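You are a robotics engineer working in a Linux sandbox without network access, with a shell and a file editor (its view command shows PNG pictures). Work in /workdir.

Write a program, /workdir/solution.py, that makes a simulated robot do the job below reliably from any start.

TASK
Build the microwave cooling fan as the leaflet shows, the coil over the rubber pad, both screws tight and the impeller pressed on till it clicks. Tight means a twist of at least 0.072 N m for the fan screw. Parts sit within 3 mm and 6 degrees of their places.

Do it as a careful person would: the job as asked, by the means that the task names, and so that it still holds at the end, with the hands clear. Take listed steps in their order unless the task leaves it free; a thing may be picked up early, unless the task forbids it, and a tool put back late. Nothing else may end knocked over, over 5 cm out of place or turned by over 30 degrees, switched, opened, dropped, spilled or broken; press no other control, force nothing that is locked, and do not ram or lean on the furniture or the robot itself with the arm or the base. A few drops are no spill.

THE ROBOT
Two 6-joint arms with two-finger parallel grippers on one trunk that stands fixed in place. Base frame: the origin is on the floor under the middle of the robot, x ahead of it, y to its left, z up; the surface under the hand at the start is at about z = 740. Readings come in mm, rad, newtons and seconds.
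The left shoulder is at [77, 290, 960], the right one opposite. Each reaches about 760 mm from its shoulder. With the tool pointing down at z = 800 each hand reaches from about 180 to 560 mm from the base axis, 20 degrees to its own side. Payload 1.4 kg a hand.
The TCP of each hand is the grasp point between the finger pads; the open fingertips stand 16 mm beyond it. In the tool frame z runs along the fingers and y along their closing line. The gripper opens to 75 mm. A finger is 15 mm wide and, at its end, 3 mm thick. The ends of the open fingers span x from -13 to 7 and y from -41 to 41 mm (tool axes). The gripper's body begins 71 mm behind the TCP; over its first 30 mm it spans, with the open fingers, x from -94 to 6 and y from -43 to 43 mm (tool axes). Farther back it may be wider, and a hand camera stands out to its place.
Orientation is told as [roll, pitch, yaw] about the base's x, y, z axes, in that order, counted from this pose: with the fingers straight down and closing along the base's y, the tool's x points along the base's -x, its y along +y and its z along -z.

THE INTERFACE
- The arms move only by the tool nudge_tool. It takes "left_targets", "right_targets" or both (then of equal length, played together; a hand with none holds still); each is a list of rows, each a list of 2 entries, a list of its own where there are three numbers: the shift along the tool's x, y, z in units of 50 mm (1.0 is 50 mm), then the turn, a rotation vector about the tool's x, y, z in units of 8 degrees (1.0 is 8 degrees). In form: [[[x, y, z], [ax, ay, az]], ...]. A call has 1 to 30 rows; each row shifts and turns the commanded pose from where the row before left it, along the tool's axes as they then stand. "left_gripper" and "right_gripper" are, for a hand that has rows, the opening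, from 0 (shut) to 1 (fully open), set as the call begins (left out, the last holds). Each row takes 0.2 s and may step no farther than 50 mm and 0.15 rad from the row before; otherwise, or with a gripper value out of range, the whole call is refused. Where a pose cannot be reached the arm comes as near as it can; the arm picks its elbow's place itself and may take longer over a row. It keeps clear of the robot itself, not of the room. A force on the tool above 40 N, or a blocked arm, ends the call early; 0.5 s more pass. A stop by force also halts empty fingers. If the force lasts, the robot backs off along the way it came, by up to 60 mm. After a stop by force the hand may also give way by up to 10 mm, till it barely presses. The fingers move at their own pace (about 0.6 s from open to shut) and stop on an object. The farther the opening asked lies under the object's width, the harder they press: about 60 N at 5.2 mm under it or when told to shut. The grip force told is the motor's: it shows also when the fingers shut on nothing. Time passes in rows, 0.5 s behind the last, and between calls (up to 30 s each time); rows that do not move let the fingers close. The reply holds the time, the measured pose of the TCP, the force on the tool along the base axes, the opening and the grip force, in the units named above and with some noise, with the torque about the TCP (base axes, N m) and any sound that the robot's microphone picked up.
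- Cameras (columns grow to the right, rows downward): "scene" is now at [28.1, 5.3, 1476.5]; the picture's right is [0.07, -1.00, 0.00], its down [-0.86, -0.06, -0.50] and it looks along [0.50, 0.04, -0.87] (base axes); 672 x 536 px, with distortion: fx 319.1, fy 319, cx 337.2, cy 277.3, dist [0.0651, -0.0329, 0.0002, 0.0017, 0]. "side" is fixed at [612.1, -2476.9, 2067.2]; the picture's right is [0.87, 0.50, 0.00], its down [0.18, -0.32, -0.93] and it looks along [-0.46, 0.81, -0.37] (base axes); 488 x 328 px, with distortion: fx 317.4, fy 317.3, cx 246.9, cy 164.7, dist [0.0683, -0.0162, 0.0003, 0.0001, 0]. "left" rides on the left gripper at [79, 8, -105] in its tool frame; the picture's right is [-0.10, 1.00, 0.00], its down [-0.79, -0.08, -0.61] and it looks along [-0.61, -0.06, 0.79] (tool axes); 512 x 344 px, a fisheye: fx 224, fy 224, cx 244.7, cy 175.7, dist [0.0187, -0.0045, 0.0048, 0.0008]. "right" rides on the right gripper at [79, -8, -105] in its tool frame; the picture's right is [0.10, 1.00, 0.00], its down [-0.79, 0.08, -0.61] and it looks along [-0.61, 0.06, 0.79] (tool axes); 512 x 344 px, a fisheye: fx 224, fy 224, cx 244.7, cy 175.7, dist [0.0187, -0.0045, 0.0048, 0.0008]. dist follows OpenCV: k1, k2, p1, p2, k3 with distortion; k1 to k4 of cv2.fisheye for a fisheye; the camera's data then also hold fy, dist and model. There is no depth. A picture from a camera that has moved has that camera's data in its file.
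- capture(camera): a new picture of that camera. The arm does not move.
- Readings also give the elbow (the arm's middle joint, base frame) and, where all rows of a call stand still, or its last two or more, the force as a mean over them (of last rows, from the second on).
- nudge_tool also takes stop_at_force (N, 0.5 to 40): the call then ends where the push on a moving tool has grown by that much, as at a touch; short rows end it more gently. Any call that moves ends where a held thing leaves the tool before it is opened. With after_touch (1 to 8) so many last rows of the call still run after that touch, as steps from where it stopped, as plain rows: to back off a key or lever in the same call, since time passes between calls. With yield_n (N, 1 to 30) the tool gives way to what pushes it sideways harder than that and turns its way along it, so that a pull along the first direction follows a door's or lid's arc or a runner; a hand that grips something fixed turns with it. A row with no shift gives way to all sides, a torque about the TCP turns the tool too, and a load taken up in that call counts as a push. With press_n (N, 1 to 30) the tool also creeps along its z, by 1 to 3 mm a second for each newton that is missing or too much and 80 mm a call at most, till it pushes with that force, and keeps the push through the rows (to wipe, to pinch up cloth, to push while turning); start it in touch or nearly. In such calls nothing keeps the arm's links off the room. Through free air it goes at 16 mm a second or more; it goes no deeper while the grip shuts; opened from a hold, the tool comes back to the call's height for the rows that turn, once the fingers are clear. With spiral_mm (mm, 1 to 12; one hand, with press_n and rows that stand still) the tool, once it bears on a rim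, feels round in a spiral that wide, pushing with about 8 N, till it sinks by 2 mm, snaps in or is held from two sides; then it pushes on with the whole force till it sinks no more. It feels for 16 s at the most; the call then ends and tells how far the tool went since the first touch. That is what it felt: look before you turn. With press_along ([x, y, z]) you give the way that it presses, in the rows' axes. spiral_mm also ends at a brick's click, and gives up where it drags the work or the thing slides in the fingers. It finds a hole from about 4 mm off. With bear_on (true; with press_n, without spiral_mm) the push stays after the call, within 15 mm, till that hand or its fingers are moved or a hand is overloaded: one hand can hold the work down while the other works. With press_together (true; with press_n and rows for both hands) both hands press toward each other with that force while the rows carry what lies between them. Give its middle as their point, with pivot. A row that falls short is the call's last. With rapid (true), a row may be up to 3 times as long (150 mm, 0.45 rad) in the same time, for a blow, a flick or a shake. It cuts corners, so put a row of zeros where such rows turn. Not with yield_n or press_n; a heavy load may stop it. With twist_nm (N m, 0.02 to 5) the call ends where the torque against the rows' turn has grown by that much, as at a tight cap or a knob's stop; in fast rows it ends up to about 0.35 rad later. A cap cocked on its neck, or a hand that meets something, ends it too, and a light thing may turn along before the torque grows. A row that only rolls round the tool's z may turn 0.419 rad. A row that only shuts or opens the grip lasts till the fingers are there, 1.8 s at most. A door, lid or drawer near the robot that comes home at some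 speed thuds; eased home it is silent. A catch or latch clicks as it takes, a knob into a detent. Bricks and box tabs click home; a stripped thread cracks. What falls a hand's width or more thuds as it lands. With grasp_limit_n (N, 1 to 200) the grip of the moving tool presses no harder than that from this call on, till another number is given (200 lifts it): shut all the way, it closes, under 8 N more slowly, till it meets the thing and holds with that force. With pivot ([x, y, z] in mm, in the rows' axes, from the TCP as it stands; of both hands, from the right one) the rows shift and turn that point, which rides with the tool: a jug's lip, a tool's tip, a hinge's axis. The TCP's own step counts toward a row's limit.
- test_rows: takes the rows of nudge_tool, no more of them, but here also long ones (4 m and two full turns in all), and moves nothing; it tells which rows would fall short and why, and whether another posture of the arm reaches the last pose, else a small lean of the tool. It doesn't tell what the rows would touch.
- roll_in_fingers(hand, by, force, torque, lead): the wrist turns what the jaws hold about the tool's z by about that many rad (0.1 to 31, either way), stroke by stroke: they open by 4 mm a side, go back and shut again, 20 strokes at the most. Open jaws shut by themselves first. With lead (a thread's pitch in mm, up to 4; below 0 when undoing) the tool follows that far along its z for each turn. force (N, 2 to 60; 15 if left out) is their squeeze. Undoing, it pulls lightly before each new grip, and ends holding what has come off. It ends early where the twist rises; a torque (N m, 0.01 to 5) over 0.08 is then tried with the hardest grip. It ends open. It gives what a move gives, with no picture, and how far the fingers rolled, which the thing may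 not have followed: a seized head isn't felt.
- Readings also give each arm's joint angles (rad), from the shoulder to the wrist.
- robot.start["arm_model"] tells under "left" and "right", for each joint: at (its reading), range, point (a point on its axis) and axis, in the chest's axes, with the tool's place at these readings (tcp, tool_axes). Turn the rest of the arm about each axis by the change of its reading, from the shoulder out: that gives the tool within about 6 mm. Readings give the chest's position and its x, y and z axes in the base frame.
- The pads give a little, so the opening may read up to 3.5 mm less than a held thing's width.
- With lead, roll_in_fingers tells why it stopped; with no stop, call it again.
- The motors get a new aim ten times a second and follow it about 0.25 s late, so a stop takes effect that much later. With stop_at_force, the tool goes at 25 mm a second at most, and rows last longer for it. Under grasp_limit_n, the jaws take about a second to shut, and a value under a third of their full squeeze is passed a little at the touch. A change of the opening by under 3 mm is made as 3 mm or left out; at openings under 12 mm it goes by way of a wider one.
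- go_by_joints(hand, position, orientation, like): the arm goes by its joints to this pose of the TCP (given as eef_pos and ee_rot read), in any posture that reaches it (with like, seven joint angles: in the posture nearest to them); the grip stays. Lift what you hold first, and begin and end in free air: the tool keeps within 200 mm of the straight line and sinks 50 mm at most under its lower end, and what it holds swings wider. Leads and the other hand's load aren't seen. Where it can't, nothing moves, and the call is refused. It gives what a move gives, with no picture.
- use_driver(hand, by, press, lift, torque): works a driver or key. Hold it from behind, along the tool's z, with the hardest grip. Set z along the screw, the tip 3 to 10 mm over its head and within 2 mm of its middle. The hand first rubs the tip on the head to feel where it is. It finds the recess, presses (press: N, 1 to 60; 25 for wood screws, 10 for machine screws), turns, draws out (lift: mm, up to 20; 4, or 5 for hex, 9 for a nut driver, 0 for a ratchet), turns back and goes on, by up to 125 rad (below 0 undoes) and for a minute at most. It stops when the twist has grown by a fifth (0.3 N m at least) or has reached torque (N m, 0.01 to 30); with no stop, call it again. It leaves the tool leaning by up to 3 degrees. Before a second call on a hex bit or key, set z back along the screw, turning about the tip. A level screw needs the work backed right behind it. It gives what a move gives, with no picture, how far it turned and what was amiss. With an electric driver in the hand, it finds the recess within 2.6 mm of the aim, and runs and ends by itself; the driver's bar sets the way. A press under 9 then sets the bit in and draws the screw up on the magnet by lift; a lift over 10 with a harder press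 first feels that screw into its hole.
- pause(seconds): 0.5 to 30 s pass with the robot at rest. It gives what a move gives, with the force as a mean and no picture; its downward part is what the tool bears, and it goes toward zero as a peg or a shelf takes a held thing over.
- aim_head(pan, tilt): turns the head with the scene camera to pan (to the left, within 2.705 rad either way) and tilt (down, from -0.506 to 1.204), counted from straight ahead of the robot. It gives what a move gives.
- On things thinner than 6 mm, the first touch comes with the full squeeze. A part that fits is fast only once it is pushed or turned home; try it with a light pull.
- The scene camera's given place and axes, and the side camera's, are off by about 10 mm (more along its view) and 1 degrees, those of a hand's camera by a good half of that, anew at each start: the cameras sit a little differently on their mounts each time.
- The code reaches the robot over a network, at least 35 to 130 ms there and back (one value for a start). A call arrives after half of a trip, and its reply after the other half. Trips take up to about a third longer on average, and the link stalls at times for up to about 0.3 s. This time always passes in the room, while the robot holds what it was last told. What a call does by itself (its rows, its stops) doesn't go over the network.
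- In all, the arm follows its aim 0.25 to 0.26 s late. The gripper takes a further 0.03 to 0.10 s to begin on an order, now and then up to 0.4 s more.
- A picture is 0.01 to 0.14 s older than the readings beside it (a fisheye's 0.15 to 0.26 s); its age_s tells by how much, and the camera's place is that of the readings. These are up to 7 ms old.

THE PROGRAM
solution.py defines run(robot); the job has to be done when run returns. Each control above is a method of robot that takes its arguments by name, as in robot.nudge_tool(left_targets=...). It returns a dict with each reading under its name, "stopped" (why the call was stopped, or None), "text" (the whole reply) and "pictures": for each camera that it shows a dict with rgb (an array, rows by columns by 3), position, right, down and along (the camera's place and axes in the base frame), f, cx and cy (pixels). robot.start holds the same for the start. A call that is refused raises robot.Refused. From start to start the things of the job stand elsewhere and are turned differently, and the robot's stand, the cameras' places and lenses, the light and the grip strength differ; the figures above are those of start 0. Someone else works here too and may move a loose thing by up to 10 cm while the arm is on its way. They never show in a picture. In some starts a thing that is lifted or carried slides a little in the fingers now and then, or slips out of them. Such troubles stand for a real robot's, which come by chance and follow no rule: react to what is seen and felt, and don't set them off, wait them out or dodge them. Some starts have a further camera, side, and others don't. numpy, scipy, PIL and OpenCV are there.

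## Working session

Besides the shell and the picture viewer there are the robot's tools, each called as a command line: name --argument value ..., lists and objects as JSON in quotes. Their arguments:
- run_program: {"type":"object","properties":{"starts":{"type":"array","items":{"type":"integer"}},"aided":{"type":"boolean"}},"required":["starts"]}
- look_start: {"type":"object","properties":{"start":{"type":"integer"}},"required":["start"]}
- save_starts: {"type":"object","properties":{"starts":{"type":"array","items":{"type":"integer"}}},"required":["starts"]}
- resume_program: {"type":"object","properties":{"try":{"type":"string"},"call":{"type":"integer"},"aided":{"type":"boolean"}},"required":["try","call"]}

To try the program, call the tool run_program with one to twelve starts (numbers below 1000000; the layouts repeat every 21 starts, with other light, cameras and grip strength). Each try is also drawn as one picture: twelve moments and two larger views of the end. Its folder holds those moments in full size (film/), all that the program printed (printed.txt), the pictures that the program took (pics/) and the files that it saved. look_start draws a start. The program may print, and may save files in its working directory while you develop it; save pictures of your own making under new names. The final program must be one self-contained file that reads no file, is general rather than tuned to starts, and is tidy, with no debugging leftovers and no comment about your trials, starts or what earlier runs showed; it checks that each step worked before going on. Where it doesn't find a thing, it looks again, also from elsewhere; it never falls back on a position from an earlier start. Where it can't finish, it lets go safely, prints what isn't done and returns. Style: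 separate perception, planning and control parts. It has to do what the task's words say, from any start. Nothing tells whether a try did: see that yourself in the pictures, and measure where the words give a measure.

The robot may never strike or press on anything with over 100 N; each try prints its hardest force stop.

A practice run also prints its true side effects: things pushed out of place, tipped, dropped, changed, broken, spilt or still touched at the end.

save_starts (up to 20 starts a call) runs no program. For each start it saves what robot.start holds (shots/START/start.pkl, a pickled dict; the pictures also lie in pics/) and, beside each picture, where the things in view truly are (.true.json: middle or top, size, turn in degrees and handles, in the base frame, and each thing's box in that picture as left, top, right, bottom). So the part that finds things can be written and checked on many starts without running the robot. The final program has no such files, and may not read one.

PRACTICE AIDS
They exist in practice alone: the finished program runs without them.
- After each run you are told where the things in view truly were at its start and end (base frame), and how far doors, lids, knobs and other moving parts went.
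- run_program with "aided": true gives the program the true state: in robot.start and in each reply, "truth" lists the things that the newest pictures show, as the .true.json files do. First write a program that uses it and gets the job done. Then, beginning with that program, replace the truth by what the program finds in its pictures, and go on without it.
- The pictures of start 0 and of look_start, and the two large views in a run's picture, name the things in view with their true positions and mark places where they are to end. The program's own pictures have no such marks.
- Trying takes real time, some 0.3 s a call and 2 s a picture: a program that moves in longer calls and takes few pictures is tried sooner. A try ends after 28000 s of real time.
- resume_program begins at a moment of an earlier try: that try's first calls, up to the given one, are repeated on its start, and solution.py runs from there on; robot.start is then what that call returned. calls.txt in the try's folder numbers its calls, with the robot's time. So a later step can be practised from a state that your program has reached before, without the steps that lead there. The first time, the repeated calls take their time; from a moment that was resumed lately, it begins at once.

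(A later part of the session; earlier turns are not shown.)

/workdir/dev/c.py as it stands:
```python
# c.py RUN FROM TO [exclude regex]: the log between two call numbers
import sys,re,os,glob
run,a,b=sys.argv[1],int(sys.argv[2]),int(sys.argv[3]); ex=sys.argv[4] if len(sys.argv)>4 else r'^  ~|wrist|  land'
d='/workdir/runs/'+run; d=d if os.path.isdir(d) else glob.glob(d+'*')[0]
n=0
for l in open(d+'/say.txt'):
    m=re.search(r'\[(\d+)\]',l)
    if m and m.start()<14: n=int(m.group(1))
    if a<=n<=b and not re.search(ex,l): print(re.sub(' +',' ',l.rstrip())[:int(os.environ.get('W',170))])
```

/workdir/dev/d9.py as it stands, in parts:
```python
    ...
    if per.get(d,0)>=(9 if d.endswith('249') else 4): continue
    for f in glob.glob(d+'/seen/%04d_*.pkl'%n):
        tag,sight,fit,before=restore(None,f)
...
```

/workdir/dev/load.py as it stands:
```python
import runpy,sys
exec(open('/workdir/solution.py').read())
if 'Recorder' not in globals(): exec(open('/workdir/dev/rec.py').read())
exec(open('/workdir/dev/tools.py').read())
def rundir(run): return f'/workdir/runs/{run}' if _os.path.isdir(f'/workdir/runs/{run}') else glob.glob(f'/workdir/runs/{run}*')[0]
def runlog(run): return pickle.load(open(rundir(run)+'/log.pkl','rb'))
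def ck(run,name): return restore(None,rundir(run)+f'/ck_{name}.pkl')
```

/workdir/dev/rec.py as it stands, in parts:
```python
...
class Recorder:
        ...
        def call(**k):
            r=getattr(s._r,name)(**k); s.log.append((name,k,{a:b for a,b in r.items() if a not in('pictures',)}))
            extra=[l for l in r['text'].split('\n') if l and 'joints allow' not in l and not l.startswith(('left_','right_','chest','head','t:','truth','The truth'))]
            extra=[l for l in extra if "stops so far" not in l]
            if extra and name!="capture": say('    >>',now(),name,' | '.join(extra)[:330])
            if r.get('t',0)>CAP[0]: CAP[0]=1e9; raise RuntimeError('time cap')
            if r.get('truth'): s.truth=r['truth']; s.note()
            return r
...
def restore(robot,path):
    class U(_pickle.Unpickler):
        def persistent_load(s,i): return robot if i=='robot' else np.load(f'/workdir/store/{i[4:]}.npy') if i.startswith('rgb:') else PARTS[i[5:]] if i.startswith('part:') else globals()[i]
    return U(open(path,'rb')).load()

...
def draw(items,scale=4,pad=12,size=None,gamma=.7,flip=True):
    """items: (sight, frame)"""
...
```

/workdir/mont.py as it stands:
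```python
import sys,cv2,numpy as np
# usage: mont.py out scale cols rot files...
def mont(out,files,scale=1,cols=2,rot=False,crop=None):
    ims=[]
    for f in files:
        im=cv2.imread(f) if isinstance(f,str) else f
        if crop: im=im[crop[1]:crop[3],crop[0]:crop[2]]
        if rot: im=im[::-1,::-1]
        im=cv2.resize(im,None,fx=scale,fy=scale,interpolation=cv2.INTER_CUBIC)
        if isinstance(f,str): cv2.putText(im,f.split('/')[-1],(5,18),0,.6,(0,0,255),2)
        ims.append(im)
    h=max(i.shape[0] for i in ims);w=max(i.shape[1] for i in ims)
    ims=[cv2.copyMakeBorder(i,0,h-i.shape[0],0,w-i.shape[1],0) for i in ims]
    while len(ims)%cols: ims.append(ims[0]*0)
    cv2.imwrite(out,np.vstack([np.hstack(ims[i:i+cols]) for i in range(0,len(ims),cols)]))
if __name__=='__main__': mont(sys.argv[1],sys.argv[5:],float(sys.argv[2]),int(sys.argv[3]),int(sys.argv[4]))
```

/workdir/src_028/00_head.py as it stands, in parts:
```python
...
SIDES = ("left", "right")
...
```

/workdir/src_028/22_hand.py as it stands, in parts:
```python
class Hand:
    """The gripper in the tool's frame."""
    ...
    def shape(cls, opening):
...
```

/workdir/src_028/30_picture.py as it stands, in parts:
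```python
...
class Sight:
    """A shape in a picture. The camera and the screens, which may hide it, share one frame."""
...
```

```bash
cd /workdir && awk '/PLAN screw/{f=1} f' runs/028_start315/say.txt | grep -v "wrist\|land\|truth: base\|>>" | cut -c1-175 | head -110
```

```text
[432] PLAN screw right relay screw cost 3.6 [ 545.8  -197.75  743.58] tilt 0.10 0.10 J6 0.2 1.8 bend 0.65 1.45 grip 8.6 askew 0.00
  ~ [434] resight screw q0.65 n0 d [-17.9   4.3   0. ] [   0    0 2970]
[434] PLAN screw right relay screw cost 2.4 [ 544.8  -196.5   743.58] tilt 0.20 0.20 J6 0.4 -1.3 bend 0.77 1.43 grip 8.6 askew 0.00
  ~ [436] resight screw q0.62 n0 d [18.9 -4.5  0. ] [    0     0 -3052]
[436] PLAN screw right relay screw cost 3.6 [ 546.8  -197.25  743.58] tilt 0.10 0.10 J6 0.3 1.8 bend 0.64 1.45 grip 8.6 askew 0.00
  ~ [438] resight screw q0.74 n0 d [-18.   3.   0.] [   0    0 3142]
[438] TROUBLE the screw is not where it was
[446] PLAN screw right relay screw cost 3.9 [ 548.   -197.49  743.58] tilt 0.30 0.30 J6 0.3 1.3 bend 1.07 0.61 grip 8.6 askew 0.00
  ~ [448] resight screw q0.59 n0 d [-22.1   4.    0. ] [   0    0 3142]
[448] PLAN screw right relay screw cost 2.9 [ 543.   -196.24  743.58] tilt 0.30 0.30 J6 0.3 -1.3 bend 1.00 1.48 grip 8.6 askew 0.00
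  ~ [450] resight screw q0.56 n0 d [20.7 -3.4  0. ] [   0    0 3097]
[450] PLAN screw right relay screw cost 3.9 [ 546.75 -196.49  743.58] tilt 0.30 0.30 J6 0.3 1.3 bend 1.08 0.61 grip 8.6 askew 0.00
  ~ [452] resight screw q0.64 n0 d [-20.5   1.4   0. ] [    0     0 -3097]
[452] TROUBLE the screw is not where it was
[460] PLAN screw right relay screw cost 4.7 [636.05 -69.52 743.58] tilt 0.70 0.70 J6 -0.5 -0.3 bend 0.57 2.04 grip 8.6 askew 0.00
  ~ [462] resight screw q0.74 n0 d [15.2  4.6  0. ] [  0   0 659]
[462] PLAN screw right relay screw cost 6.5 [646.05 -63.02 743.58] tilt 0.70 0.70 J6 -0.4 -0.3 bend 0.57 2.06 grip 8.6 askew -0.75
  ~ [464] resight screw q0.75 n0 d [ 0.1 -3.2  0. ] [ 0  0 45]
  ~ [466] resight screw q0.36 n0 d [-2.7 -0.7  0. ] [   0    0 -105]
    [469] contact above -1.3
  ~ [469] resight screw q0.48 n0 d [0.5 2.2 0. ] [0 0 0]
    [469] in hand error [-4.19  0.37  4.57]
    [479] contact above 0.3
  ~ [479] resight screw q0.48 n0 d [ 0.1 -2.   0. ] [  0   0 -45]
    [479] in hand error [ 0.   -2.8   0.13]
    [481] closed 0.0 33.0 N [12.24  0.   10.19]
[481] TROUBLE the fingers did not get hold of the screw
[484] PLAN screw right relay screw cost 7.7 [646.89 -64.68 743.22] tilt 0.70 0.70 J6 -0.6 -1.5 bend 0.42 1.57 grip 8.6 askew -0.50
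  ~ [486] resight screw q-0.29 n0 d [-4.5 19.5  0. ] [   0    0 2798]
  ~ [486] resight screw q-0.39 n0 d [18.7 39.1  0. ] [   0    0 2708]
[486] TROUBLE the screw is not where it was
[514] PLAN screw right relay screw cost 4.4 [ 548.19 -198.57  743.58] tilt 0.60 0.60 J6 0.2 1.4 bend 1.55 0.69 grip 8.6 askew 0.00
  ~ [517] resight screw q0.43 n0 d [-23.7   2.5   0. ] [   0    0 2925]
[517] PLAN screw right relay screw cost 3.6 [ 541.44 -198.57  743.58] tilt 0.20 0.20 J6 0.4 -1.3 bend 0.80 1.43 grip 8.6 askew 0.00
  ~ [519] resight screw q0.62 n0 d [22.7 -2.   0. ] [    0     0 -3015]
[519] PLAN screw right relay screw cost 4.7 [ 547.19 -197.32  743.58] tilt 0.40 0.40 J6 0.3 1.4 bend 1.25 0.65 grip 8.6 askew 0.00
  ~ [521] resight screw q0.55 n0 d [-20.8   1.7   0. ] [   0    0 3052]
[521] TROUBLE the screw is not where it was
[550] PLAN screw right relay screw cost 4.9 [ 547.7  -197.74  743.58] tilt 0.10 0.10 J6 0.2 1.8 bend 0.62 1.45 grip 8.6 askew 0.00
  ~ [553] resight screw q0.63 n0 d [ 0.5 -1.5  0. ] [0 0 0]
  ~ [559] resight screw q0.51 n0 d [-1.6  0.4  0. ] [   0    0 -105]
    [562] contact above -0.2
  ~ [562] resight screw q0.42 n0 d [-4.   3.6  0. ] [  0   0 240]
    [562] in hand error [ 2.02 -0.34 -0.15]
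    [566] contact above 0.1
  ~ [566] resight screw q0.50 n0 d [ 4.8 -4.6  0. ] [   0    0 -240]
    [566] in hand error [-5.96 -0.54  0.61]
    [571] contact above -0.3
  ~ [571] resight screw q0.53 n0 d [1.1 1.9 0. ] [  0   0 105]
    [571] in hand error [-0.93  0.34  0.39]
    [573] closed 0.0 18.9 N [-16.68   0.    17.69]
[573] TROUBLE the fingers did not get hold of the screw
[576] PLAN screw right relay screw cost 5.0 [ 548.78 -198.04  743.45] tilt 0.70 0.70 J6 0.2 1.5 bend 1.65 0.69 grip 8.6 askew 0.00
  ~ [578] resight screw q-0.81 n0 d [-10.   10.4   0. ] [ 0  0 45]
  ~ [578] resight screw q-1.26 n0 d [-36.7  17.9   0. ] [    0     0 -1833]
[578] TROUBLE the screw is not where it was
CRASH Traceback (most recent call last):
  File "solution.py", line 3158, in run
    try: _run(robot)
         ~~~~^^^^^^^
  File "solution.py", line 3053, in run
    persist(crew, *steps[0][1:])
    ~~~~~~~^^^^^^^^^^^^^^^^^^^^^
  File "solution.py", line 3153, in persist
    _persist(crew, step, *a, **k)
    ~~~~~~~~^^^^^^^^^^^^^^^^^^^^^
  File "solution.py", line 3016, in persist
    recover(crew, trouble)
    ~~~~~~~^^^^^^^^^^^^^^^
  File "solution.py", line 3007, in recover
    crew.seek(lost.part, lost.middle)
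    ~~~~~~~~~^^^^^^^^^^^^^^^^^^^^^^^^
  File "solution.py", line 2444, in seek
    pictures += self.view(arm, least_seen(arm, bench, pictures), 270)
                ~~~~~~~~~^^^^^^^^^^^^^^^^^^^^^^^^^^^^^^^^^^^^^^^^^^^^
  File "solution.py", line 2383, in view
    self.travel(arm, joints, None if arm.load else Hand.FULL_OPENING)
    ~~~~~~~~~~~^^^^^^^^^^^^^^^^^^^^^^^^^^^^^^^^^^^^^^^^^^^^^^^^^^^^^^
  File "solution.py", line 2364, in travel
    arm.follow(plan_transit(arm.calibration, self.bench.relief(), arm.joints, joints, widest, arm.load), opening=opening)
    ~~~~~~~~~~^^^^^^^^^^^^^^^^^^^^^^^^^^^^^^^^^^^^^^^^^^^^^^^^^^^^^^^^^^^^^^^^^^^^^^^^^^^^^^^^^^^^^^^^^^^^^^^^^^^^^^^^^^^
  File "solution.py", line 2170, in follow
    self.command(start + commands + end, **options)
    ~~~~~~~~~~~~^^^^^^^^^^^^^^^^^^^^^^^^^^^^^^^^^^^
  File "solution.py", line 2118, in command
    reply = self.robot.nudge_tool(**{self.side + "_targets": rows[first:first + self.MOST_ROWS]}, **options)
  File "solution.py", line 3075, in call
    if r.get('t',0)>CAP[0]: CAP[0]=1e9; raise RuntimeError('time cap')
                                        ^^^^^^^^^^^^^^^^^^^^^^^^^^^^^^
RuntimeError: time cap

END rss 288 MB
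CHECKPOINT end call 602 t 1150.6 cpu 117
```

```bash
cd /workdir && cat dev/m.py; rm -f v/a.png; R=028 python dev/m.py 6 0.7 315:434-438 315:462-486 315:553-578
```

```text
import sys,glob,cv2
sys.path.insert(0,'/workdir')
from mont import mont
# m.py COLS SCALE start:call[-call][/tag] ... (run from env R)
import os,pickle
R=os.environ.get('R','024'); ims=[]
for a in sys.argv[3:]:
    s,c=a.split(':'); c=[int(x) for x in c.split('-')]
    for f in sorted(glob.glob(f'/workdir/runs/{R}_start{s}/seen/*.jpg')):
        if c[0]<=int(os.path.basename(f)[:4])<=c[-1]: ims.append(cv2.imread(f))
mont('/workdir/v/a.png',ims,float(sys.argv[2]),int(sys.argv[1]))
```

View /workdir/v/a.png

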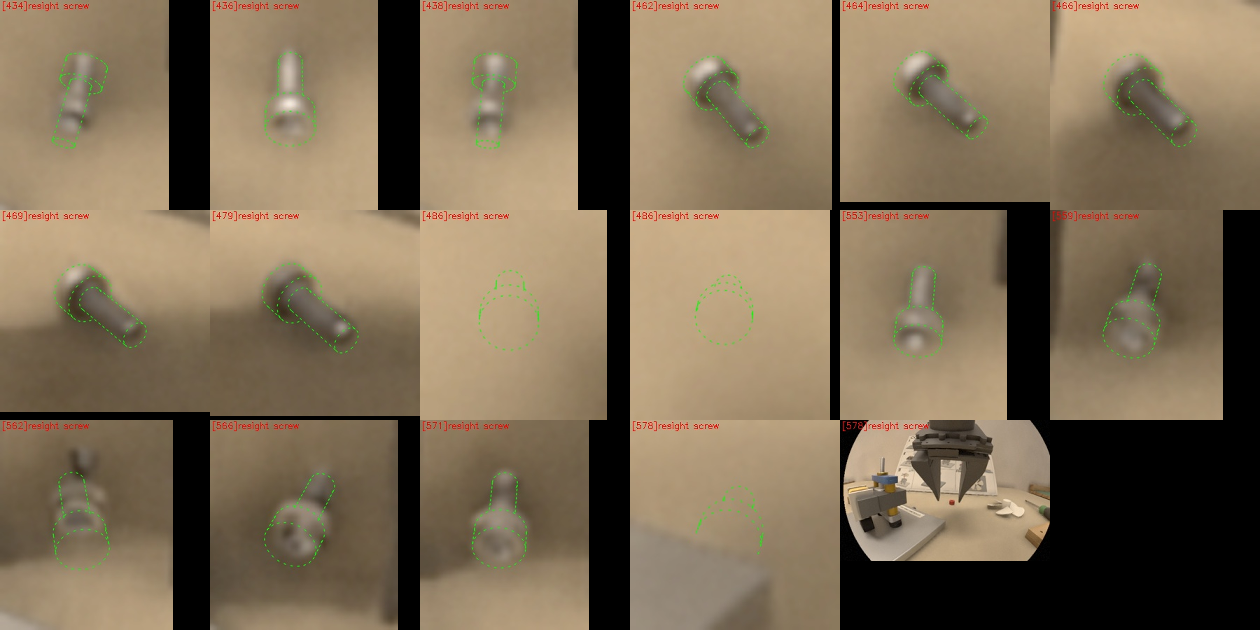

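```bash
cd /workdir && cat > dev/n1.py <<'E'
exec(open('/workdir/dev/load.py').read())
start,log=runlog(sys.argv[1]); name=sys.argv[2]; last=None
for i,(n,k,r) in enumerate(log,1):
    if not int(sys.argv[3])<=i<=int(sys.argv[4]): continue
    T=[(tuple(int(x) for x in t['centre']),int(t['yaw']),int(t['tilt'])) for t in r.get('truth') or [] if t['name']==name]
    g=' '.join('%s %.1f/%.0f'%(h[0],r[h+'_gripper_width'],r[h+'_gripper_force']) for h in SIDES if h+'_gripper' in k)
    if T and T!=last or g and len(sys.argv)>5: print(i,n[:5],g,k.get('grasp_limit_n',''),T)
    last=T or last
E
python dev/n1.py 028_start315 'fan screw' 0 602 | cut -c1-150 | tail -40; python dev/n1.py 028_start315 'fan screw' 478 483 1;  python dev/n1.py 028_start315 'fan screw' 570 575 1; python dev/n1.py 028_start333 'fan screw' 425 470 1
```

```text
3 captu   [((659, -58, 744), -129, 79)]
8 captu   [((538, -202, 744), -9, 79), ((659, -58, 744), -129, 79)]
26 captu   [((659, -58, 744), -129, 79)]
34 captu   [((538, -202, 744), -9, 79), ((659, -58, 744), -129, 79)]
36 captu   [((659, -58, 744), -129, 79)]
38 captu   [((538, -202, 744), -9, 79), ((659, -58, 744), -129, 79)]
89 nudge r 0.0/43  [((538, -202, 744), -9, 79), ((660, -59, 743), -75, 80)]
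94 nudge   [((538, -202, 744), -9, 79), ((637, -65, 743), 166, 80)]
98 captu   [((637, -65, 743), 166, 80)]
105 captu   [((538, -202, 744), -9, 79), ((637, -65, 743), 166, 80)]
109 captu   [((637, -65, 743), 166, 80)]
117 captu   [((538, -202, 744), -9, 79), ((637, -65, 743), 166, 80)]
147 captu   [((637, -65, 743), 166, 80)]
155 captu   [((538, -202, 744), -9, 79), ((637, -65, 743), 166, 80)]
169 captu   [((637, -65, 743), 166, 80)]
174 captu   [((538, -202, 744), -9, 79), ((637, -65, 743), 166, 80)]
179 captu   [((637, -65, 743), 166, 80)]
181 captu   [((538, -202, 744), -9, 79), ((637, -65, 743), 166, 80)]
190 captu   [((637, -65, 743), 166, 80)]
196 captu   [((538, -202, 744), -9, 79), ((637, -65, 743), 166, 80)]
201 captu   [((637, -65, 743), 166, 80)]
206 captu   [((538, -202, 744), -9, 79), ((637, -65, 743), 166, 80)]
237 captu   [((637, -65, 743), 166, 80)]
248 captu   [((538, -202, 744), -9, 79), ((637, -65, 743), 166, 80)]
302 captu   [((637, -65, 743), 166, 80)]
317 captu   [((538, -202, 744), -9, 79), ((637, -65, 743), 166, 80)]
480 nudge r 0.0/33 5 [((538, -202, 744), -9, 79), ((699, -57, 743), -21, 80)]
506 captu   [((699, -57, 743), -21, 80)]
510 captu   [((538, -202, 744), -9, 79), ((699, -57, 743), -21, 80)]
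512 captu   [((699, -57, 743), -21, 80)]
514 captu   [((538, -202, 744), -9, 79), ((699, -57, 743), -21, 80)]
542 captu   [((699, -57, 743), -21, 80)]
544 captu   [((538, -202, 744), -9, 79), ((699, -57, 743), -21, 80)]
546 captu   [((699, -57, 743), -21, 80)]
550 captu   [((538, -202, 744), -9, 79), ((699, -57, 743), -21, 80)]
572 nudge r 0.0/18 5 [((545, -135, 743), 120, 80), ((699, -57, 743), -21, 80)]
599 captu   [((699, -57, 743), -21, 80)]
601 captu   [((545, -135, 743), 120, 80), ((699, -57, 743), -21, 80)]
478 nudge   [((538, -202, 744), -9, 79), ((637, -65, 743), 166, 80)]
480 nudge r 0.0/33 5 [((538, -202, 744), -9, 79), ((699, -57, 743), -21, 80)]
481 nudge r 0.0/33 200.0 [((538, -202, 744), -9, 79), ((699, -57, 743), -21, 80)]
483 nudge r 6.0/0 200.0 [((538, -202, 744), -9, 79), ((699, -57, 743), -21, 80)]
570 nudge   [((538, -202, 744), -9, 79), ((699, -57, 743), -21, 80)]
572 nudge r 0.0/18 5 [((545, -135, 743), 120, 80), ((699, -57, 743), -21, 80)]
573 nudge r 0.0/19 200.0 [((545, -135, 743), 120, 80), ((699, -57, 743), -21, 80)]
575 nudge r 6.0/0 200.0 [((545, -135, 743), 120, 80), ((699, -57, 743), -21, 80)]
425 captu   [((551, -66, 743), -142, 80), ((330, 5, 743), -64, 80)]
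430 nudge l 0.2/0 5 [((551, -66, 743), -142, 80), ((333, -3, 743), -54, 80)]
431 nudge l 0.2/0 200.0 [((551, -66, 743), -142, 80), ((333, -3, 743), -54, 80)]
433 nudge l 6.2/0 200.0 [((551, -66, 743), -142, 80), ((333, -3, 743), -54, 80)]
435 nudge l 30.2/0  [((551, -66, 743), -142, 80), ((333, -3, 743), -54, 80)]
436 nudge l 30.2/0  [((551, -66, 743), -142, 80), ((333, -3, 743), -54, 80)]
438 nudge l 30.2/0  [((551, -66, 743), -142, 80), ((333, -3, 743), -54, 80)]
443 nudge l 0.0/40 5 [((551, -66, 743), -142, 80), ((333, -3, 744), -56, 85)]
444 nudge l 0.0/41 200.0 [((551, -66, 743), -142, 80), ((333, -3, 744), -56, 85)]
446 nudge l 6.0/0 200.0 [((551, -66, 743), -142, 80), ((333, -3, 743), -55, 80)]
448 nudge l 31.0/0  [((551, -66, 743), -142, 80), ((333, -3, 743), -55, 80)]
449 nudge l 31.0/0  [((551, -66, 743), -142, 80), ((333, -3, 743), -55, 80)]
454 nudge l 0.5/0 5 [((551, -66, 743), -142, 80), ((339, -14, 743), 105, 80)]
455 nudge l 0.5/0 200.0 [((551, -66, 743), -142, 80), ((339, -14, 743), 105, 80)]
457 nudge l 6.8/0 200.0 [((551, -66, 743), -142, 80), ((339, -14, 743), 105, 80)]
459 nudge l 30.8/0  [((551, -66, 743), -142, 80), ((339, -14, 743), 105, 80)]
460 nudge l 30.8/0  [((551, -66, 743), -142, 80), ((339, -14, 743), 105, 80)]
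462 nudge l 30.8/0  [((551, -66, 743), -142, 80), ((339, -14, 743), 105, 80)]
466 nudge l 8.0/24 5 [((551, -66, 743), -142, 80), ((339, -14, 744), 103, 82)]
467 nudge l 8.0/24 200.0 [((551, -66, 743), -142, 80), ((339, -14, 744), 103, 82)]
468 nudge   [((551, -66, 743), -142, 80), ((340, -15, 772), 103, 82)]
470 nudge   [((551, -66, 743), -142, 80), ((358, 115, 763), -10, 83)]
```

```bash
cd /workdir && cat src/45_bench.py
```

```text
# ======================================================================
# Perception: what stands where
# ======================================================================

class Bench:
    """What is known of the bench: the base with what is built on it, the loose parts and all else."""

    SEARCH_ORDER = (STATOR, IMPELLER, BLUE_BRIDGE, ROTOR, FLAT_BRIDGE, COLLAR, SPACER, GROMMET, SCREW)
    LANDMARKS = (BLUE_BRIDGE, FLAT_BRIDGE, COLLAR, SPACER, GROMMET)
    LEAST_SCORE, GOOD_FIT = 0.1, 0.58

    def __init__(self):
        self.base = None
        self.built = {}
        self.loose = []
        self.vacated = []
        self.clutter = np.zeros(BENCH.size, np.float32)
        self.bare = np.zeros(BENCH.size, bool)

    @property
    def assembly(self):
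        return [self.base] + [Thing(thing.part, self.base.frame @ thing.frame) for thing in self.built.values()]

    @property
    def things(self):
        return self.assembly + self.loose

    @property
    def top(self):
        """How high the assembly stands over the table."""
        return max(apply(thing.frame, thing.part.shape.points)[:, 2].max() for thing in self.assembly) - TABLE_Z

    def relief(self, without=None, lenient=False):
        """What the hands must clear. Lenient: whatever unknown lies close round the thing left out is taken as low."""
        clutter = self.clutter.copy()
        if lenient:
            clutter[(norm(BENCH.centres() - without.middle[:2]) < without.radius + 25) & (clutter < TABLE_Z + 33)] = 0
        return Relief([thing for thing in self.things if thing is not without], clutter, without)

    def foreseen(self, part):
        """The bench as it will be when the last part of this kind is due."""
        due = max(index for index, slot in enumerate(LEAFLET) if slot.part is part)
        later = copy.copy(self)
        later.built = {slot: Thing(slot.part, slot.frame) for slot in LEAFLET[:due]}
        later.loose = [thing for thing in self.loose if any(slot.part is thing.part for slot in LEAFLET[due:])]
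        return later

    def entry(self, slot):
        """Where a part's origin meets its guide as that truly stands, in the base's frame."""
        point = apply(slot.frame, (slot.entry - slot.seat) * UP)
        for its_slot, thing in self.built.items():
            if thing.part is slot.guide:
                return apply(thing.frame @ inverse(its_slot.frame), point)
        return point

    def missing(self, part):
        """How many parts of this kind are neither built in nor known on the bench."""
        return sum(slot.part is part for slot in LEAFLET) - sum(thing.part is part for thing in self.things)

    def times_vacated(self, thing):
        """How often a part of this kind has been taken from this place, or sought there in vain."""
        return sum(gone.part is thing.part and norm(gone.middle - thing.middle) < 15 for gone in self.vacated)

    def sight(self, picture, thing, held=None):
        """A thing in a picture, with the hand and whatever else may hide it."""
        camera = picture.camera
        screens = [(Hand.shape(round(picture.opening)), picture.tool)]
        way = thing.middle - camera[:3, 3]
        for other in self.things + [held] * (held is not None):
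            offset = other.middle - camera[:3, 3]
            aside = norm(offset - way * np.clip(offset @ way / (way @ way), 0, 1))
            if aside < thing.radius + other.radius and (other.part is not thing.part or norm(offset - way) > 8):
                screens.append((other.part.shape, other.frame))
        return Sight(picture, thing.part.shape, camera, screens)

    def best_sights(self, pictures, thing, count):
        """The sights that show most of a thing, and from nearest."""
        distances = [norm(picture.camera[:3, 3] - thing.middle) for picture in pictures]
        sights = [(self.sight(picture, thing), d) for picture, d in zip(pictures, distances) if d < 560]
        shown = np.array([len(sight.edges(thing.frame)[0]) for sight, _ in sights])
        merits = shown / np.array([d for _, d in sights]) ** 2
        return [sights[i][0] for i in np.argsort(-merits)[:count] if shown[i] > max(0.5 * shown.max(), 12)]

    def scout_base(self, sight):
        """Fits the base to one picture, however far off the arm's calibration may be."""
        near = Chart.around(self.base.middle, 145)
        frame = search(BASE, BASE.rest, [sight.picture], [sight.picture.clear], near, 1, np.arange(0, np.pi, 0.1))[0][1]
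        way = unit(frame[:3, 3] - sight.camera[:3, 3])
        steps = np.vstack([lattice(2.5, 8, 8, 0) + depth * way for depth in (-20, 0, 20)])
        return max((locate([sight], frame @ turn(2, flip), steps, spread(10, 0.06), turn(2, [-0.05, 0, 0.05]),
                           (6, 5, 4, 3, 2, 2, 1.5, 1.5)) for flip in (0, np.pi)), key=lambda fit: fit.quality)

    def base_sightings(self, fits):
        """Those fits of the base, each with its sight, that are good and agree with its heading."""
        return [Sighting(sight.picture, self.base, inverse(sight.camera) @ fit.frame, 1.5 * fit.covariance) for sight, fit in fits
                if fit.quality > self.GOOD_FIT and abs(wrap(heading(fit.frame) - heading(self.base.frame))) < 0.5]

    def find_base(self, pictures):
        """Finds the base wherever it stands. Returns its sightings, by which the arms may be calibrated."""
        rough = search(BASE, BASE.rest, pictures, [p.clear for p in pictures], BENCH, 1, np.arange(0, np.pi, 0.3))[0][1]
        former, self.base = self.base, Thing(BASE, rough)
        fits = [(sight, self.scout_base(sight)) for sight in self.best_sights(pictures, self.base, 14)]
        best = max((fit for _, fit in fits if fit.quality > self.GOOD_FIT), key=lambda fit: fit.quality * np.sqrt(fit.count), default=None)
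        if best is None:
            self.base = former
            raise Failed("the fan's base is not to be seen")
        self.base.frame = planar(*best.frame[:2, 3], heading(best.frame))
        return self.base_sightings(fits)

    def refine(self, pictures, reach):
        """Calibrates the arms by the base and by the small flat parts, each sought this far from its place."""
        fits = []
        for sight in self.best_sights(pictures, self.base, 24):
            fit = locate([sight], self.base.frame, lattice(2, reach, reach, 0), spread(8, 0.04), reaches=(5, 4, 3, 2, 1.5, 1.5))
            fits.append((sight, fit if fit.quality > self.GOOD_FIT or self.loose else self.scout_base(sight)))
        sightings = self.base_sightings(fits)
        for thing in [thing for thing in self.loose if thing.part in self.LANDMARKS]:
            for sight in self.best_sights(pictures, thing, 7):
                fit = locate([sight], thing.frame, lattice(1.5, 5, 5, 0), spread((4, 4, 0.1), (1e-3, 1e-3, 0.05)))
                way = inverse(fit.frame) @ sight.camera[:, 3]
                covariance = spread(0.003 * norm(way), 1.0)
                covariance[:3, :3] += 0.01 * np.outer(way[:3], way[:3])
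                if fit.quality > 0.5:
                    sightings.append(Sighting(sight.picture, thing, inverse(sight.camera) @ fit.frame, covariance))
        if sightings:
            calibrate(sightings)

    def find(self, part, pictures, chart=BENCH, rests=None, ignored=()):
        """Adds those of the missing parts of a kind that the pictures show."""
        masks = [picture.beside([*self.things, *ignored]) for picture in pictures]
        rated = []
        for rest in rests or [part.rest]:
            for score, frame in search(part, rest, pictures, masks, chart, self.missing(part) + 5):
                thing = Thing(part, frame)
                sights = self.best_sights(pictures, thing, 4) if score > self.LEAST_SCORE else []
                if sights:
                    quality = self.settle(thing, sights)
                    rated.append((0.5 * score + quality - 0.02 * self.times_vacated(thing), thing))
                    DBG.append((part.name,score,quality,thing)) #DBG
        for merit, thing in sorted(rated, key=lambda pair: -pair[0]):
            if merit > 0.58 and self.missing(part) and all(norm(thing.middle - other.middle) > 9 for other in self.things):
                self.loose.append(thing)

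    @staticmethod
    def settle(thing, sights):
        """Fits a thing that lies on the table to its sights. Returns how well they show it, each by itself."""
        if thing.part is SCREW:
            shines = sorted(locate_screw([sight], thing, 5)[1] for sight in sights)
            thing.frame = locate_screw(sights, thing, 6)[0]
            return 0.38 + 0.02 * min(shines[-2:][0] + 5, 0) - 0.006 * np.clip(gleam_around(sights, thing) + 27, -9, 30)
        tilt, swing = 0.12 if thing.part is STATOR else 1e-3, 4 / thing.radius * (thing.part.period > 0)
        turns = thing.swung(np.unique(np.array([-0.7, 0, 0.7]) * swing))
        doubt = spread((3, 3, 0.5 + 30 * tilt), (tilt, tilt, swing + 1e-3), thing.upright)
        steps = lattice(2, 8, 8, 4) + 2 * UP if thing.part is STATOR else lattice(1.5, 5, 5, 0)
        thing.frame = locate(sights, thing.frame, steps, doubt, turns, (4, 3, 3, 2, 2, 1.5)).frame
        return np.mean([fit_pose([sight], thing.frame, spread(1.5, 1e-3), (3, 2, 1.5)).quality for sight in sights])

    def survey(self, pictures):
        """Finds the missing parts, and maps what else stands about."""
        for part in self.SEARCH_ORDER:
            if self.missing(part):
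                self.find(part, pictures)
        self.clutter, self.bare = map_clutter(pictures, self.things)

    def remove(self, thing):
        """Notes that a loose thing is no longer where it was."""
        self.loose.remove(thing)
        self.vacated.append(Thing(thing.part, thing.frame))
        self.bare |= norm(BENCH.centres() - thing.middle[:2]) < thing.radius + 6

    def resight(self, thing, picture, reach):
        """A loose thing's pose by a close picture, sought this far from where it was; or None if it is not there."""
        sight, large = self.sight(picture, thing), thing.radius > 20
        if thing.part is SCREW:
            frame, shine = locate_screw([sight], thing, reach, HEADINGS if reach > 5 else np.arange(-2, 3) * 0.15)
            seen('resight screw', sight, Fit(frame,0,shine/60,0), thing.frame) #DBG
            return frame if shine > 9 else None
        tilt = 0.05 if thing.part is STATOR else 0.012 if large else 1e-3
        swing = 0.1 * (thing.part.period > 0)
        doubt = spread((4, 4, 3 if large else 0.5), (tilt, tilt, swing + 1e-3), thing.upright)
        turns = thing.swung(np.unique(swing * lattice(0.5, reach / 8 + 0.5)))
        fit = locate([sight], thing.frame, lattice(1 + (reach > 12), reach, reach, 0), doubt, turns)
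        seen('resight '+thing.part.name, sight, fit, thing.frame, 'colour %.2f'%colour_shown(sight, Thing(thing.part, fit.frame))) #DBG
        likeness = 0.2 if thing.part is FLAT_BRIDGE else colour_shown(sight, Thing(thing.part, fit.frame))
        if fit.quality < max(0.36 if large else 0.28, 0.57 - 0.6 * likeness):
            return None
        point = thing.part.grips[0].point
        sunk = (apply(thing.frame, point) - apply(fit.frame, point))[2]
        return along_ray(fit.frame, picture.camera[:3, 3], sunk * (thing.part is not STATOR), point)

    def follow(self, thing, picture, reaches=(4,)):
        """Betters a loose thing's pose, seeking it ever farther. Returns whether it is there."""
        for reach in reaches:
            frame = self.resight(thing, picture, reach)
            if frame is not None:
                thing.frame = frame
                return True
        return False

    def sight_base(self, picture, held=None, last=None):
        """The base's pose as this picture shows it, with the arm's error at that posture; or None.

        Where the base is all but hidden, its last sighting holds.
        """
        sight = self.sight(picture, self.base, held)
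        if last is not None and len(sight.edges(last)[0]) < 45:
            return last
        fit = locate([sight], self.base.frame, lattice(1.5, 6, 6, 0), spread(4, 0.02), reaches=(5, 4, 3, 2, 2, 1.5, 1.5))
        seen('base', sight, fit, self.base.frame) #DBG
        if fit.quality < 0.37 or fit.count < 35:
            return None
        self.base.frame = planar(*fit.frame[:2, 3], heading(fit.frame))
        return fit.frame

    def sight_built(self, picture, base, thing, held=None):
        """Follows a built part within its play. Returns whether its colour and its edges show."""
        frame = base @ thing.frame
        sight = self.sight(picture, Thing(thing.part, frame), held)
        play = spread((0.3, 0.3, 0.1), (1e-3, 1e-3, 1e-3 + 0.02 * thing.part.keyed))
        fit = fit_pose([sight], frame, play, (3, 2, 2, 1.5, 1.5))
        colour = colour_shown(sight, Thing(thing.part, fit.frame))
        seen('built '+thing.part.name, sight, fit, frame, 'colour %.2f'%colour) #DBG
        if fit.quality > 0.5:
            thing.frame = inverse(base) @ fit.frame
        return bool(colour > (0.22 if thing.part is SCREW else 0.03) and colour + fit.quality > 0.5)

    def shows_built(self, picture, slot):
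        """Whether a picture shows a part in its slot; None if it does not show the base."""
        base = self.sight_base(picture)
        return None if base is None else self.sight_built(picture, base, self.built[slot])


def colour_shown(sight, thing):
    """How much of a thing's visible skin has one of its colours."""
    picture, shape = sight.picture, thing.part.shape
    points = shape.skin[::1 + len(shape.skin) // 1500]
    points = points[~shape.hides(apply(inverse(thing.frame), sight.camera[:3, 3]), points, -1.1)]
    pixels = picture.project(apply(inverse(sight.camera) @ thing.frame, points))
    columns, rows = np.rint(pixels[picture.inside(pixels)]).astype(int).T
    shares = np.maximum.reduce([picture.share(patch.colour) for patch in thing.part.patches])[rows, columns]
    clear = picture.clear[rows, columns]
    return (shares * clear / 255).sum() / (clear.sum() + 5)


@dataclass(eq=False)
class Load:
    """A part in a hand, with its pose in the tool's frame and the pose from which it was taken up."""

    part: Part
    grip: Grip
    in_hand: np.ndarray
    origin: np.ndarray

    @property
    def least_opening(self):
        """An opening under which the pads cannot be holding the part."""
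        return max(1.8, 0.7 * self.grip.width - 4)

    def at(self, tool):
        return Thing(self.part, tool @ self.in_hand)

    @property
    def points(self):
        skin = self.part.shape.skin
        return apply(self.in_hand, skin[::1 + len(skin) // 400])

    def resight(self, picture):
        """Follows the part where it has slid or swung between the pads. Its distance is not taken from the picture."""
        camera, down = picture.arm.calibration.mount, unit(-picture.tool[2, :3] * (1, 0, 1))
        sight = Sight(picture, self.part.shape, camera, [(Hand.shape(round(picture.opening, 1)), np.eye(4))])
        pivot = pose(self.in_hand[:3, :3].T @ np.c_[np.cross((0, 1, 0), down), (0, 1, 0), down], self.grip.point)
        swing = 0.008 if self.part.shape.ball[1] < 11 else 0.04
        doubt = spread((0.4, 0.2, 1.2), (0.008, swing, 0.008), pivot)
        ray = np.r_[unit(apply(inverse(self.in_hand), camera[:3, 3]) - self.grip.point), 0, 0, 0]
        loose = doubt + 4 * np.outer(ray, ray)
        swings = pivot @ turn(1, np.arange(-2, 3) * 1.7 * swing) @ inverse(pivot)
        fit = fit_pose([sight], self.in_hand, loose, (3, 2, 2, 1.5, 1.5))
        overhang = (-(self.points - apply(self.in_hand, self.grip.point)) @ down).max()
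        slid = locate([sight], self.in_hand, np.arange(-2, overhang + 6)[:, None] * down, loose, swings)
        best = slid if slid.quality > max(fit.quality + 0.15, 0.5) else fit
        twist, weights = to_twist(inverse(self.in_hand) @ best.frame), np.linalg.solve(doubt, ray)
        before = self.in_hand #DBG
        self.in_hand = self.in_hand @ from_twist(twist - ray * (weights @ twist) / (weights @ ray))
        seen('held '+self.part.name, sight, replace(best,frame=self.in_hand), before, 'slid' if best is slid else '', self.in_hand[:3,3]) #DBG

    def settle_screw(self, picture):
        """Finds how a screw has skewed as the pads took its head. The bare table must lie behind it."""
        tool, head = picture.tool, shift(*self.grip.point)
        across = unit(np.cross((0, 1, 0), self.in_hand[:3, 2]))
        axes = head @ pose(self.in_hand[:3, :3].T @ np.c_[across, np.cross(self.in_hand[:3, 2], across), self.in_hand[:3, 2]])
        leans, slides = lattice(0.04, 0.33, 0), lattice(0.4, 1.3, 0.5, 2.1)
        frames = [tool @ self.in_hand @ axes @ from_twist(np.r_[0, 0, 0, lean, 0]) @ inverse(axes) for lean in leans]
        penalties = (norm(leans / 0.15) ** 2)[:, None] + norm(slides / (0.8, 0.4, 1.2)) ** 2
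        sight = Sight(picture, SCREW.shape, picture.camera)
        frame, shine = locate_steel([sight], frames, slides @ (tool @ self.in_hand @ axes)[:3, :3].T, 0.3 * penalties)
        seen('settled screw', sight, Fit(frame,0,shine/60,0), tool @ self.in_hand, 'lean', rotation_vector((inverse(tool@self.in_hand@axes)@frame@axes)[:3,:3])) #DBG
        self.in_hand = inverse(tool) @ frame
```

```bash
cd /workdir && W=150 python dev/c.py 028_start333 420 468 'wrist|truth: base|>>' | head -60; grep -n "def locate_screw" -B32 -A22 src/35_map.py src/30_picture.py | cut -d- -f3- | cut -c1-190
```

```text
 ~ [420] resight screw q0.83 n0 d [ 0.9 -1.3 0. ] [ 0 0 -45]
 land [421] [ 1.75 -0.85 1.17] bend 1.47
 ~ [422] resight screw q0.77 n0 d [-1.7 -2.2 0. ] [ 0 0 45]
 [425] contact above 6.1
 ~ [425] resight screw q0.61 n0 d [0.8 0. 0. ] [0 0 0]
 [425] in hand error [-3.21 3.38 5.63]
 land [427] [-1.29 0.32 -0.59] bend 1.52
 [429] contact above 5.4
 ~ [429] resight screw q0.50 n0 d [0. 0.2 0. ] [0 0 0]
 [429] in hand error [-1.06 2.1 -0.55]
 [431] closed 0.2 0.2 N [ 9.67 0. 24.43]
[431] TROUBLE the fingers did not get hold of the screw
[434] PLAN screw left relay screw cost 3.0 [338.05 -3.43 746.98] tilt 0.30 0.30 J6 1.1 1.1 bend 1.14 1.44 grip 8.6 askew 0.00
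 ~ [437] resight screw q0.62 n0 d [-1.8 -5.6 0. ] [ 0 0 -389]
[437] PLAN screw left relay screw cost 2.9 [338.8 -11.18 746.98] tilt 0.00 0.00 J6 -1.4 1.2 bend 1.34 1.59 grip 8.6 askew 0.00
 ~ [439] resight screw q0.76 n0 d [-2.4 -2.9 0. ] [ 0 0 -90]
 land [440] [ 2.35 -1.59 1.77] bend 1.30
 ~ [441] resight screw q0.53 n0 d [0.3 0.3 0. ] [ 0 0 -45]
 [442] in hand error [-0.14 0.22 1.86]
 [444] closed 0.0 40.9 N [16.06 -0. 17.03]
[444] TROUBLE the fingers did not get hold of the screw
[447] PLAN screw left relay screw cost 3.0 [337.3 -14.68 746.98] tilt 0.30 0.30 J6 1.6 1.1 bend 1.44 1.44 grip 8.6 askew 0.00
 ~ [450] resight screw q0.54 n0 d [2.3 1.6 0. ] [ 0 0 -45]
 land [451] [-0.75 0.51 1.34] bend 1.47
 ~ [452] resight screw q0.64 n0 d [ 0.4 -1.1 0. ] [ 0 0 45]
 [453] in hand error [-0.22 -0.23 1.64]
 [455] closed 0.5 0.1 N [-16.62 0. 11.87]
[455] TROUBLE the fingers did not get hold of the screw
[458] PLAN screw left relay screw cost 3.3 [340.05 -14.18 746.98] tilt 0.30 0.30 J6 -1.1 1.0 bend 1.09 1.39 grip 8.6 askew 0.00
 ~ [461] resight screw q0.62 n0 d [ 2.2 -5.8 0. ] [ 0 0 -397]
[461] PLAN screw left relay screw cost 3.0 [343.3 -23.18 746.98] tilt 0.20 0.20 J6 -0.8 1.1 bend 0.82 1.46 grip 8.6 askew 0.00
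 ~ [463] resight screw q0.70 n0 d [-0.5 0.5 0. ] [0 0 0]
 land [464] [ 0.45 -0.01 0.51] bend 0.83
 ~ [465] resight screw q0.80 n0 d [-0.2 -1. 0. ] [ 0 0 60]
 [465] in hand error [0.81 0.16 0.68]
 [467] closed 8.0 24.1 N [16.07 -0. 18.96]
 [468] lifted 8.0 24.4 N (z32 y103 t82)


def locate(sights, frame, steps, doubt, turns=(np.eye(4),), reaches=(3, 2, 2, 1.5, 1.5)):
    """Fits a shape, beginning at whichever of the shifts and turns suits the pictures best."""
    starts = [frame @ turned for turned in turns]
    blur = 1.2 if len(steps) < 2 or norm(steps[1] - steps[0]) < 1.6 else 1.8
    scores = np.array([sum(scan(sight, start, steps, blur) for sight in sights) for start in starts])
    which, step = np.unravel_index(scores.argmax(), scores.shape)
    return fit_pose(sights, moved(starts[which], steps[step]), doubt, reaches)


def gleam(sight, frame, steps):
    """How much paleness (square mm) a steel shape explains, for each shift: it is pale where it mirrors what is above."""
    points, normals = sight.shape.facets
    eye, back = apply(inverse(frame), sight.camera[:3, 3]), inverse(sight.camera)
    ways = unit(eye - points)
    facing = (ways * normals).sum(1)
    upward = (2 * facing[:, None] * normals - ways) @ frame[2, :3]
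    weights = np.maximum(facing, 0) * np.clip(0.5 + 2 * upward, 0, 1) * ~sight.shape.hides(eye, points)
    shown = weights >= 0.01 * weights.max()
    pixels = sight.picture.project(apply(back @ frame, points[shown]) + (steps @ back[:3, :3].T)[:, None])
    paleness = sight.picture.paleness(bool(norm(eye) < 215))
    return cv2.remap(paleness, pixels.astype(np.float32), None, cv2.INTER_LINEAR) @ weights[shown]


def locate_steel(sights, frames, steps, penalties=0.0):
    """Of these poses and shifts the one that gleams most, and its mean gleam."""
    scores = np.array([np.mean([gleam(sight, frame, steps) for sight in sights], 0) for frame in frames]) - penalties
    which, step = np.unravel_index(scores.argmax(), scores.shape)
    return moved(frames[which], steps[step]), scores.max()


src/30_picture.py:245:def locate_screw(sights, screw, reach, angles=HEADINGS):
    """The pose of a lying screw, sought this far away and turned by these angles, and its gleam.

    What gleams on beyond its ends is something longer.
    """
    frame = locate_steel(sights, screw.frame @ screw.swung(angles), lattice(1.0, reach, reach, 0))[0]
    frame, shine = locate_steel(sights, frame @ screw.swung(np.arange(-4, 5) * 0.045), lattice(0.25, 1, 1, 0))
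    beyond = np.mean([gleam(sight, frame, np.outer((-17, 17), frame[:3, 2] * (1, 1, 0))) for sight in sights], 0)
    return frame, shine - 3 * max(beyond.max(), 0)


def gleam_around(sights, screw):
    """The most that gleams next to a supposed screw: little if it lies by itself, more if it is a bit of something else."""
    return max(np.mean([gleam(sight, frame, 17 * unit(frame[None, :3, 2] * (1, 1, 0))) for sight in sights])
               for frame in screw.frame @ screw.swung(HEADINGS))
```

```bash
cd /workdir && W=150 python dev/c.py 028_start333 400 420 'wrist|truth: base|>>' | tail -12; grep -c . runs/028_start333/say.txt; grep "contact above" runs/028_start333/say.txt | tr -d '\n' | sed 's/contact above//g; s/  */ /g'; cat > dev/n2.py <<'E'
# n2.py RUN call... : whole-hand crops of the seen pictures, with finger model
exec(open('/workdir/dev/load.py').read())
from mont import mont
ims=[]
for a in sys.argv[2:]:
    f=sorted(glob.glob(rundir(sys.argv[1])+'/seen/%04d_*.pkl'%int(a)))[-1]
    tag,sight,fit,before=restore(None,f); p=sight.picture
    im=draw([(sight,fit.frame),(Sight(p,Hand.shape(round(p.opening)),p.camera),p.tool)][:1],size=400,pad=55); cv2.putText(im,a,(2,12),0,.5,(0,0,255),1); ims.append(im)
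mont('/workdir/v/a.png',ims,1.0,3)
E
rm -f v/a.png; python dev/n2.py 028_start333 422 425 429 441 452 465
```

```text
 ~ [402] resight screw q0.70 n0 d [0.8 0.5 0. ] [ 0 0 -45]
 land [403] [-2.4 0.41 -0.82] bend 1.07
 ~ [404] resight screw q0.47 n0 d [0. 0.8 0. ] [0 0 0]
 [407] contact above 0.3
 ~ [407] resight screw q0.47 n0 d [0.2 0.3 0. ] [ 0 0 45]
 [407] in hand error [-0.2 0.44 0.04]
 [409] closed 8.0 20.3 N [16. 0. 15.16]
 [410] lifted 8.0 20.2 N (z33 y174 t79)
 ~ [411] settled screw q0.60 n0 d [ 0.8 -0. -0.3] [ 4 -6 -39] lean [ 0.04 -0. -0. ]
 ~ [413] held screw q0.45 n60 d [-0. 0.1 -0.3] [0 0 1] [15.49 0.78 15.19]
[417] PLAN screw left cost 2.3 [337.85 -0.87 743.58] tilt 0.60 0.78 J6 -1.5 1.5 bend 1.53 0.83 grip 8.6 askew -0.00
 ~ [420] resight screw q0.83 n0 d [ 0.9 -1.3 0. ] [ 0 0 -45]
638
 [115] 1.6 [126] -1.0 [130] 0.0 [153] 1.7 [175] -0.5 [179] -0.0 [203] 0.9 [226] -0.6 [328] -0.2 [351] -0.7 [375] 0.8 [407] 0.3 [425] 6.1 [429] 5.4 [486] -1.1 [516] 0.9 [534] 2.1 [570] -1.1
```

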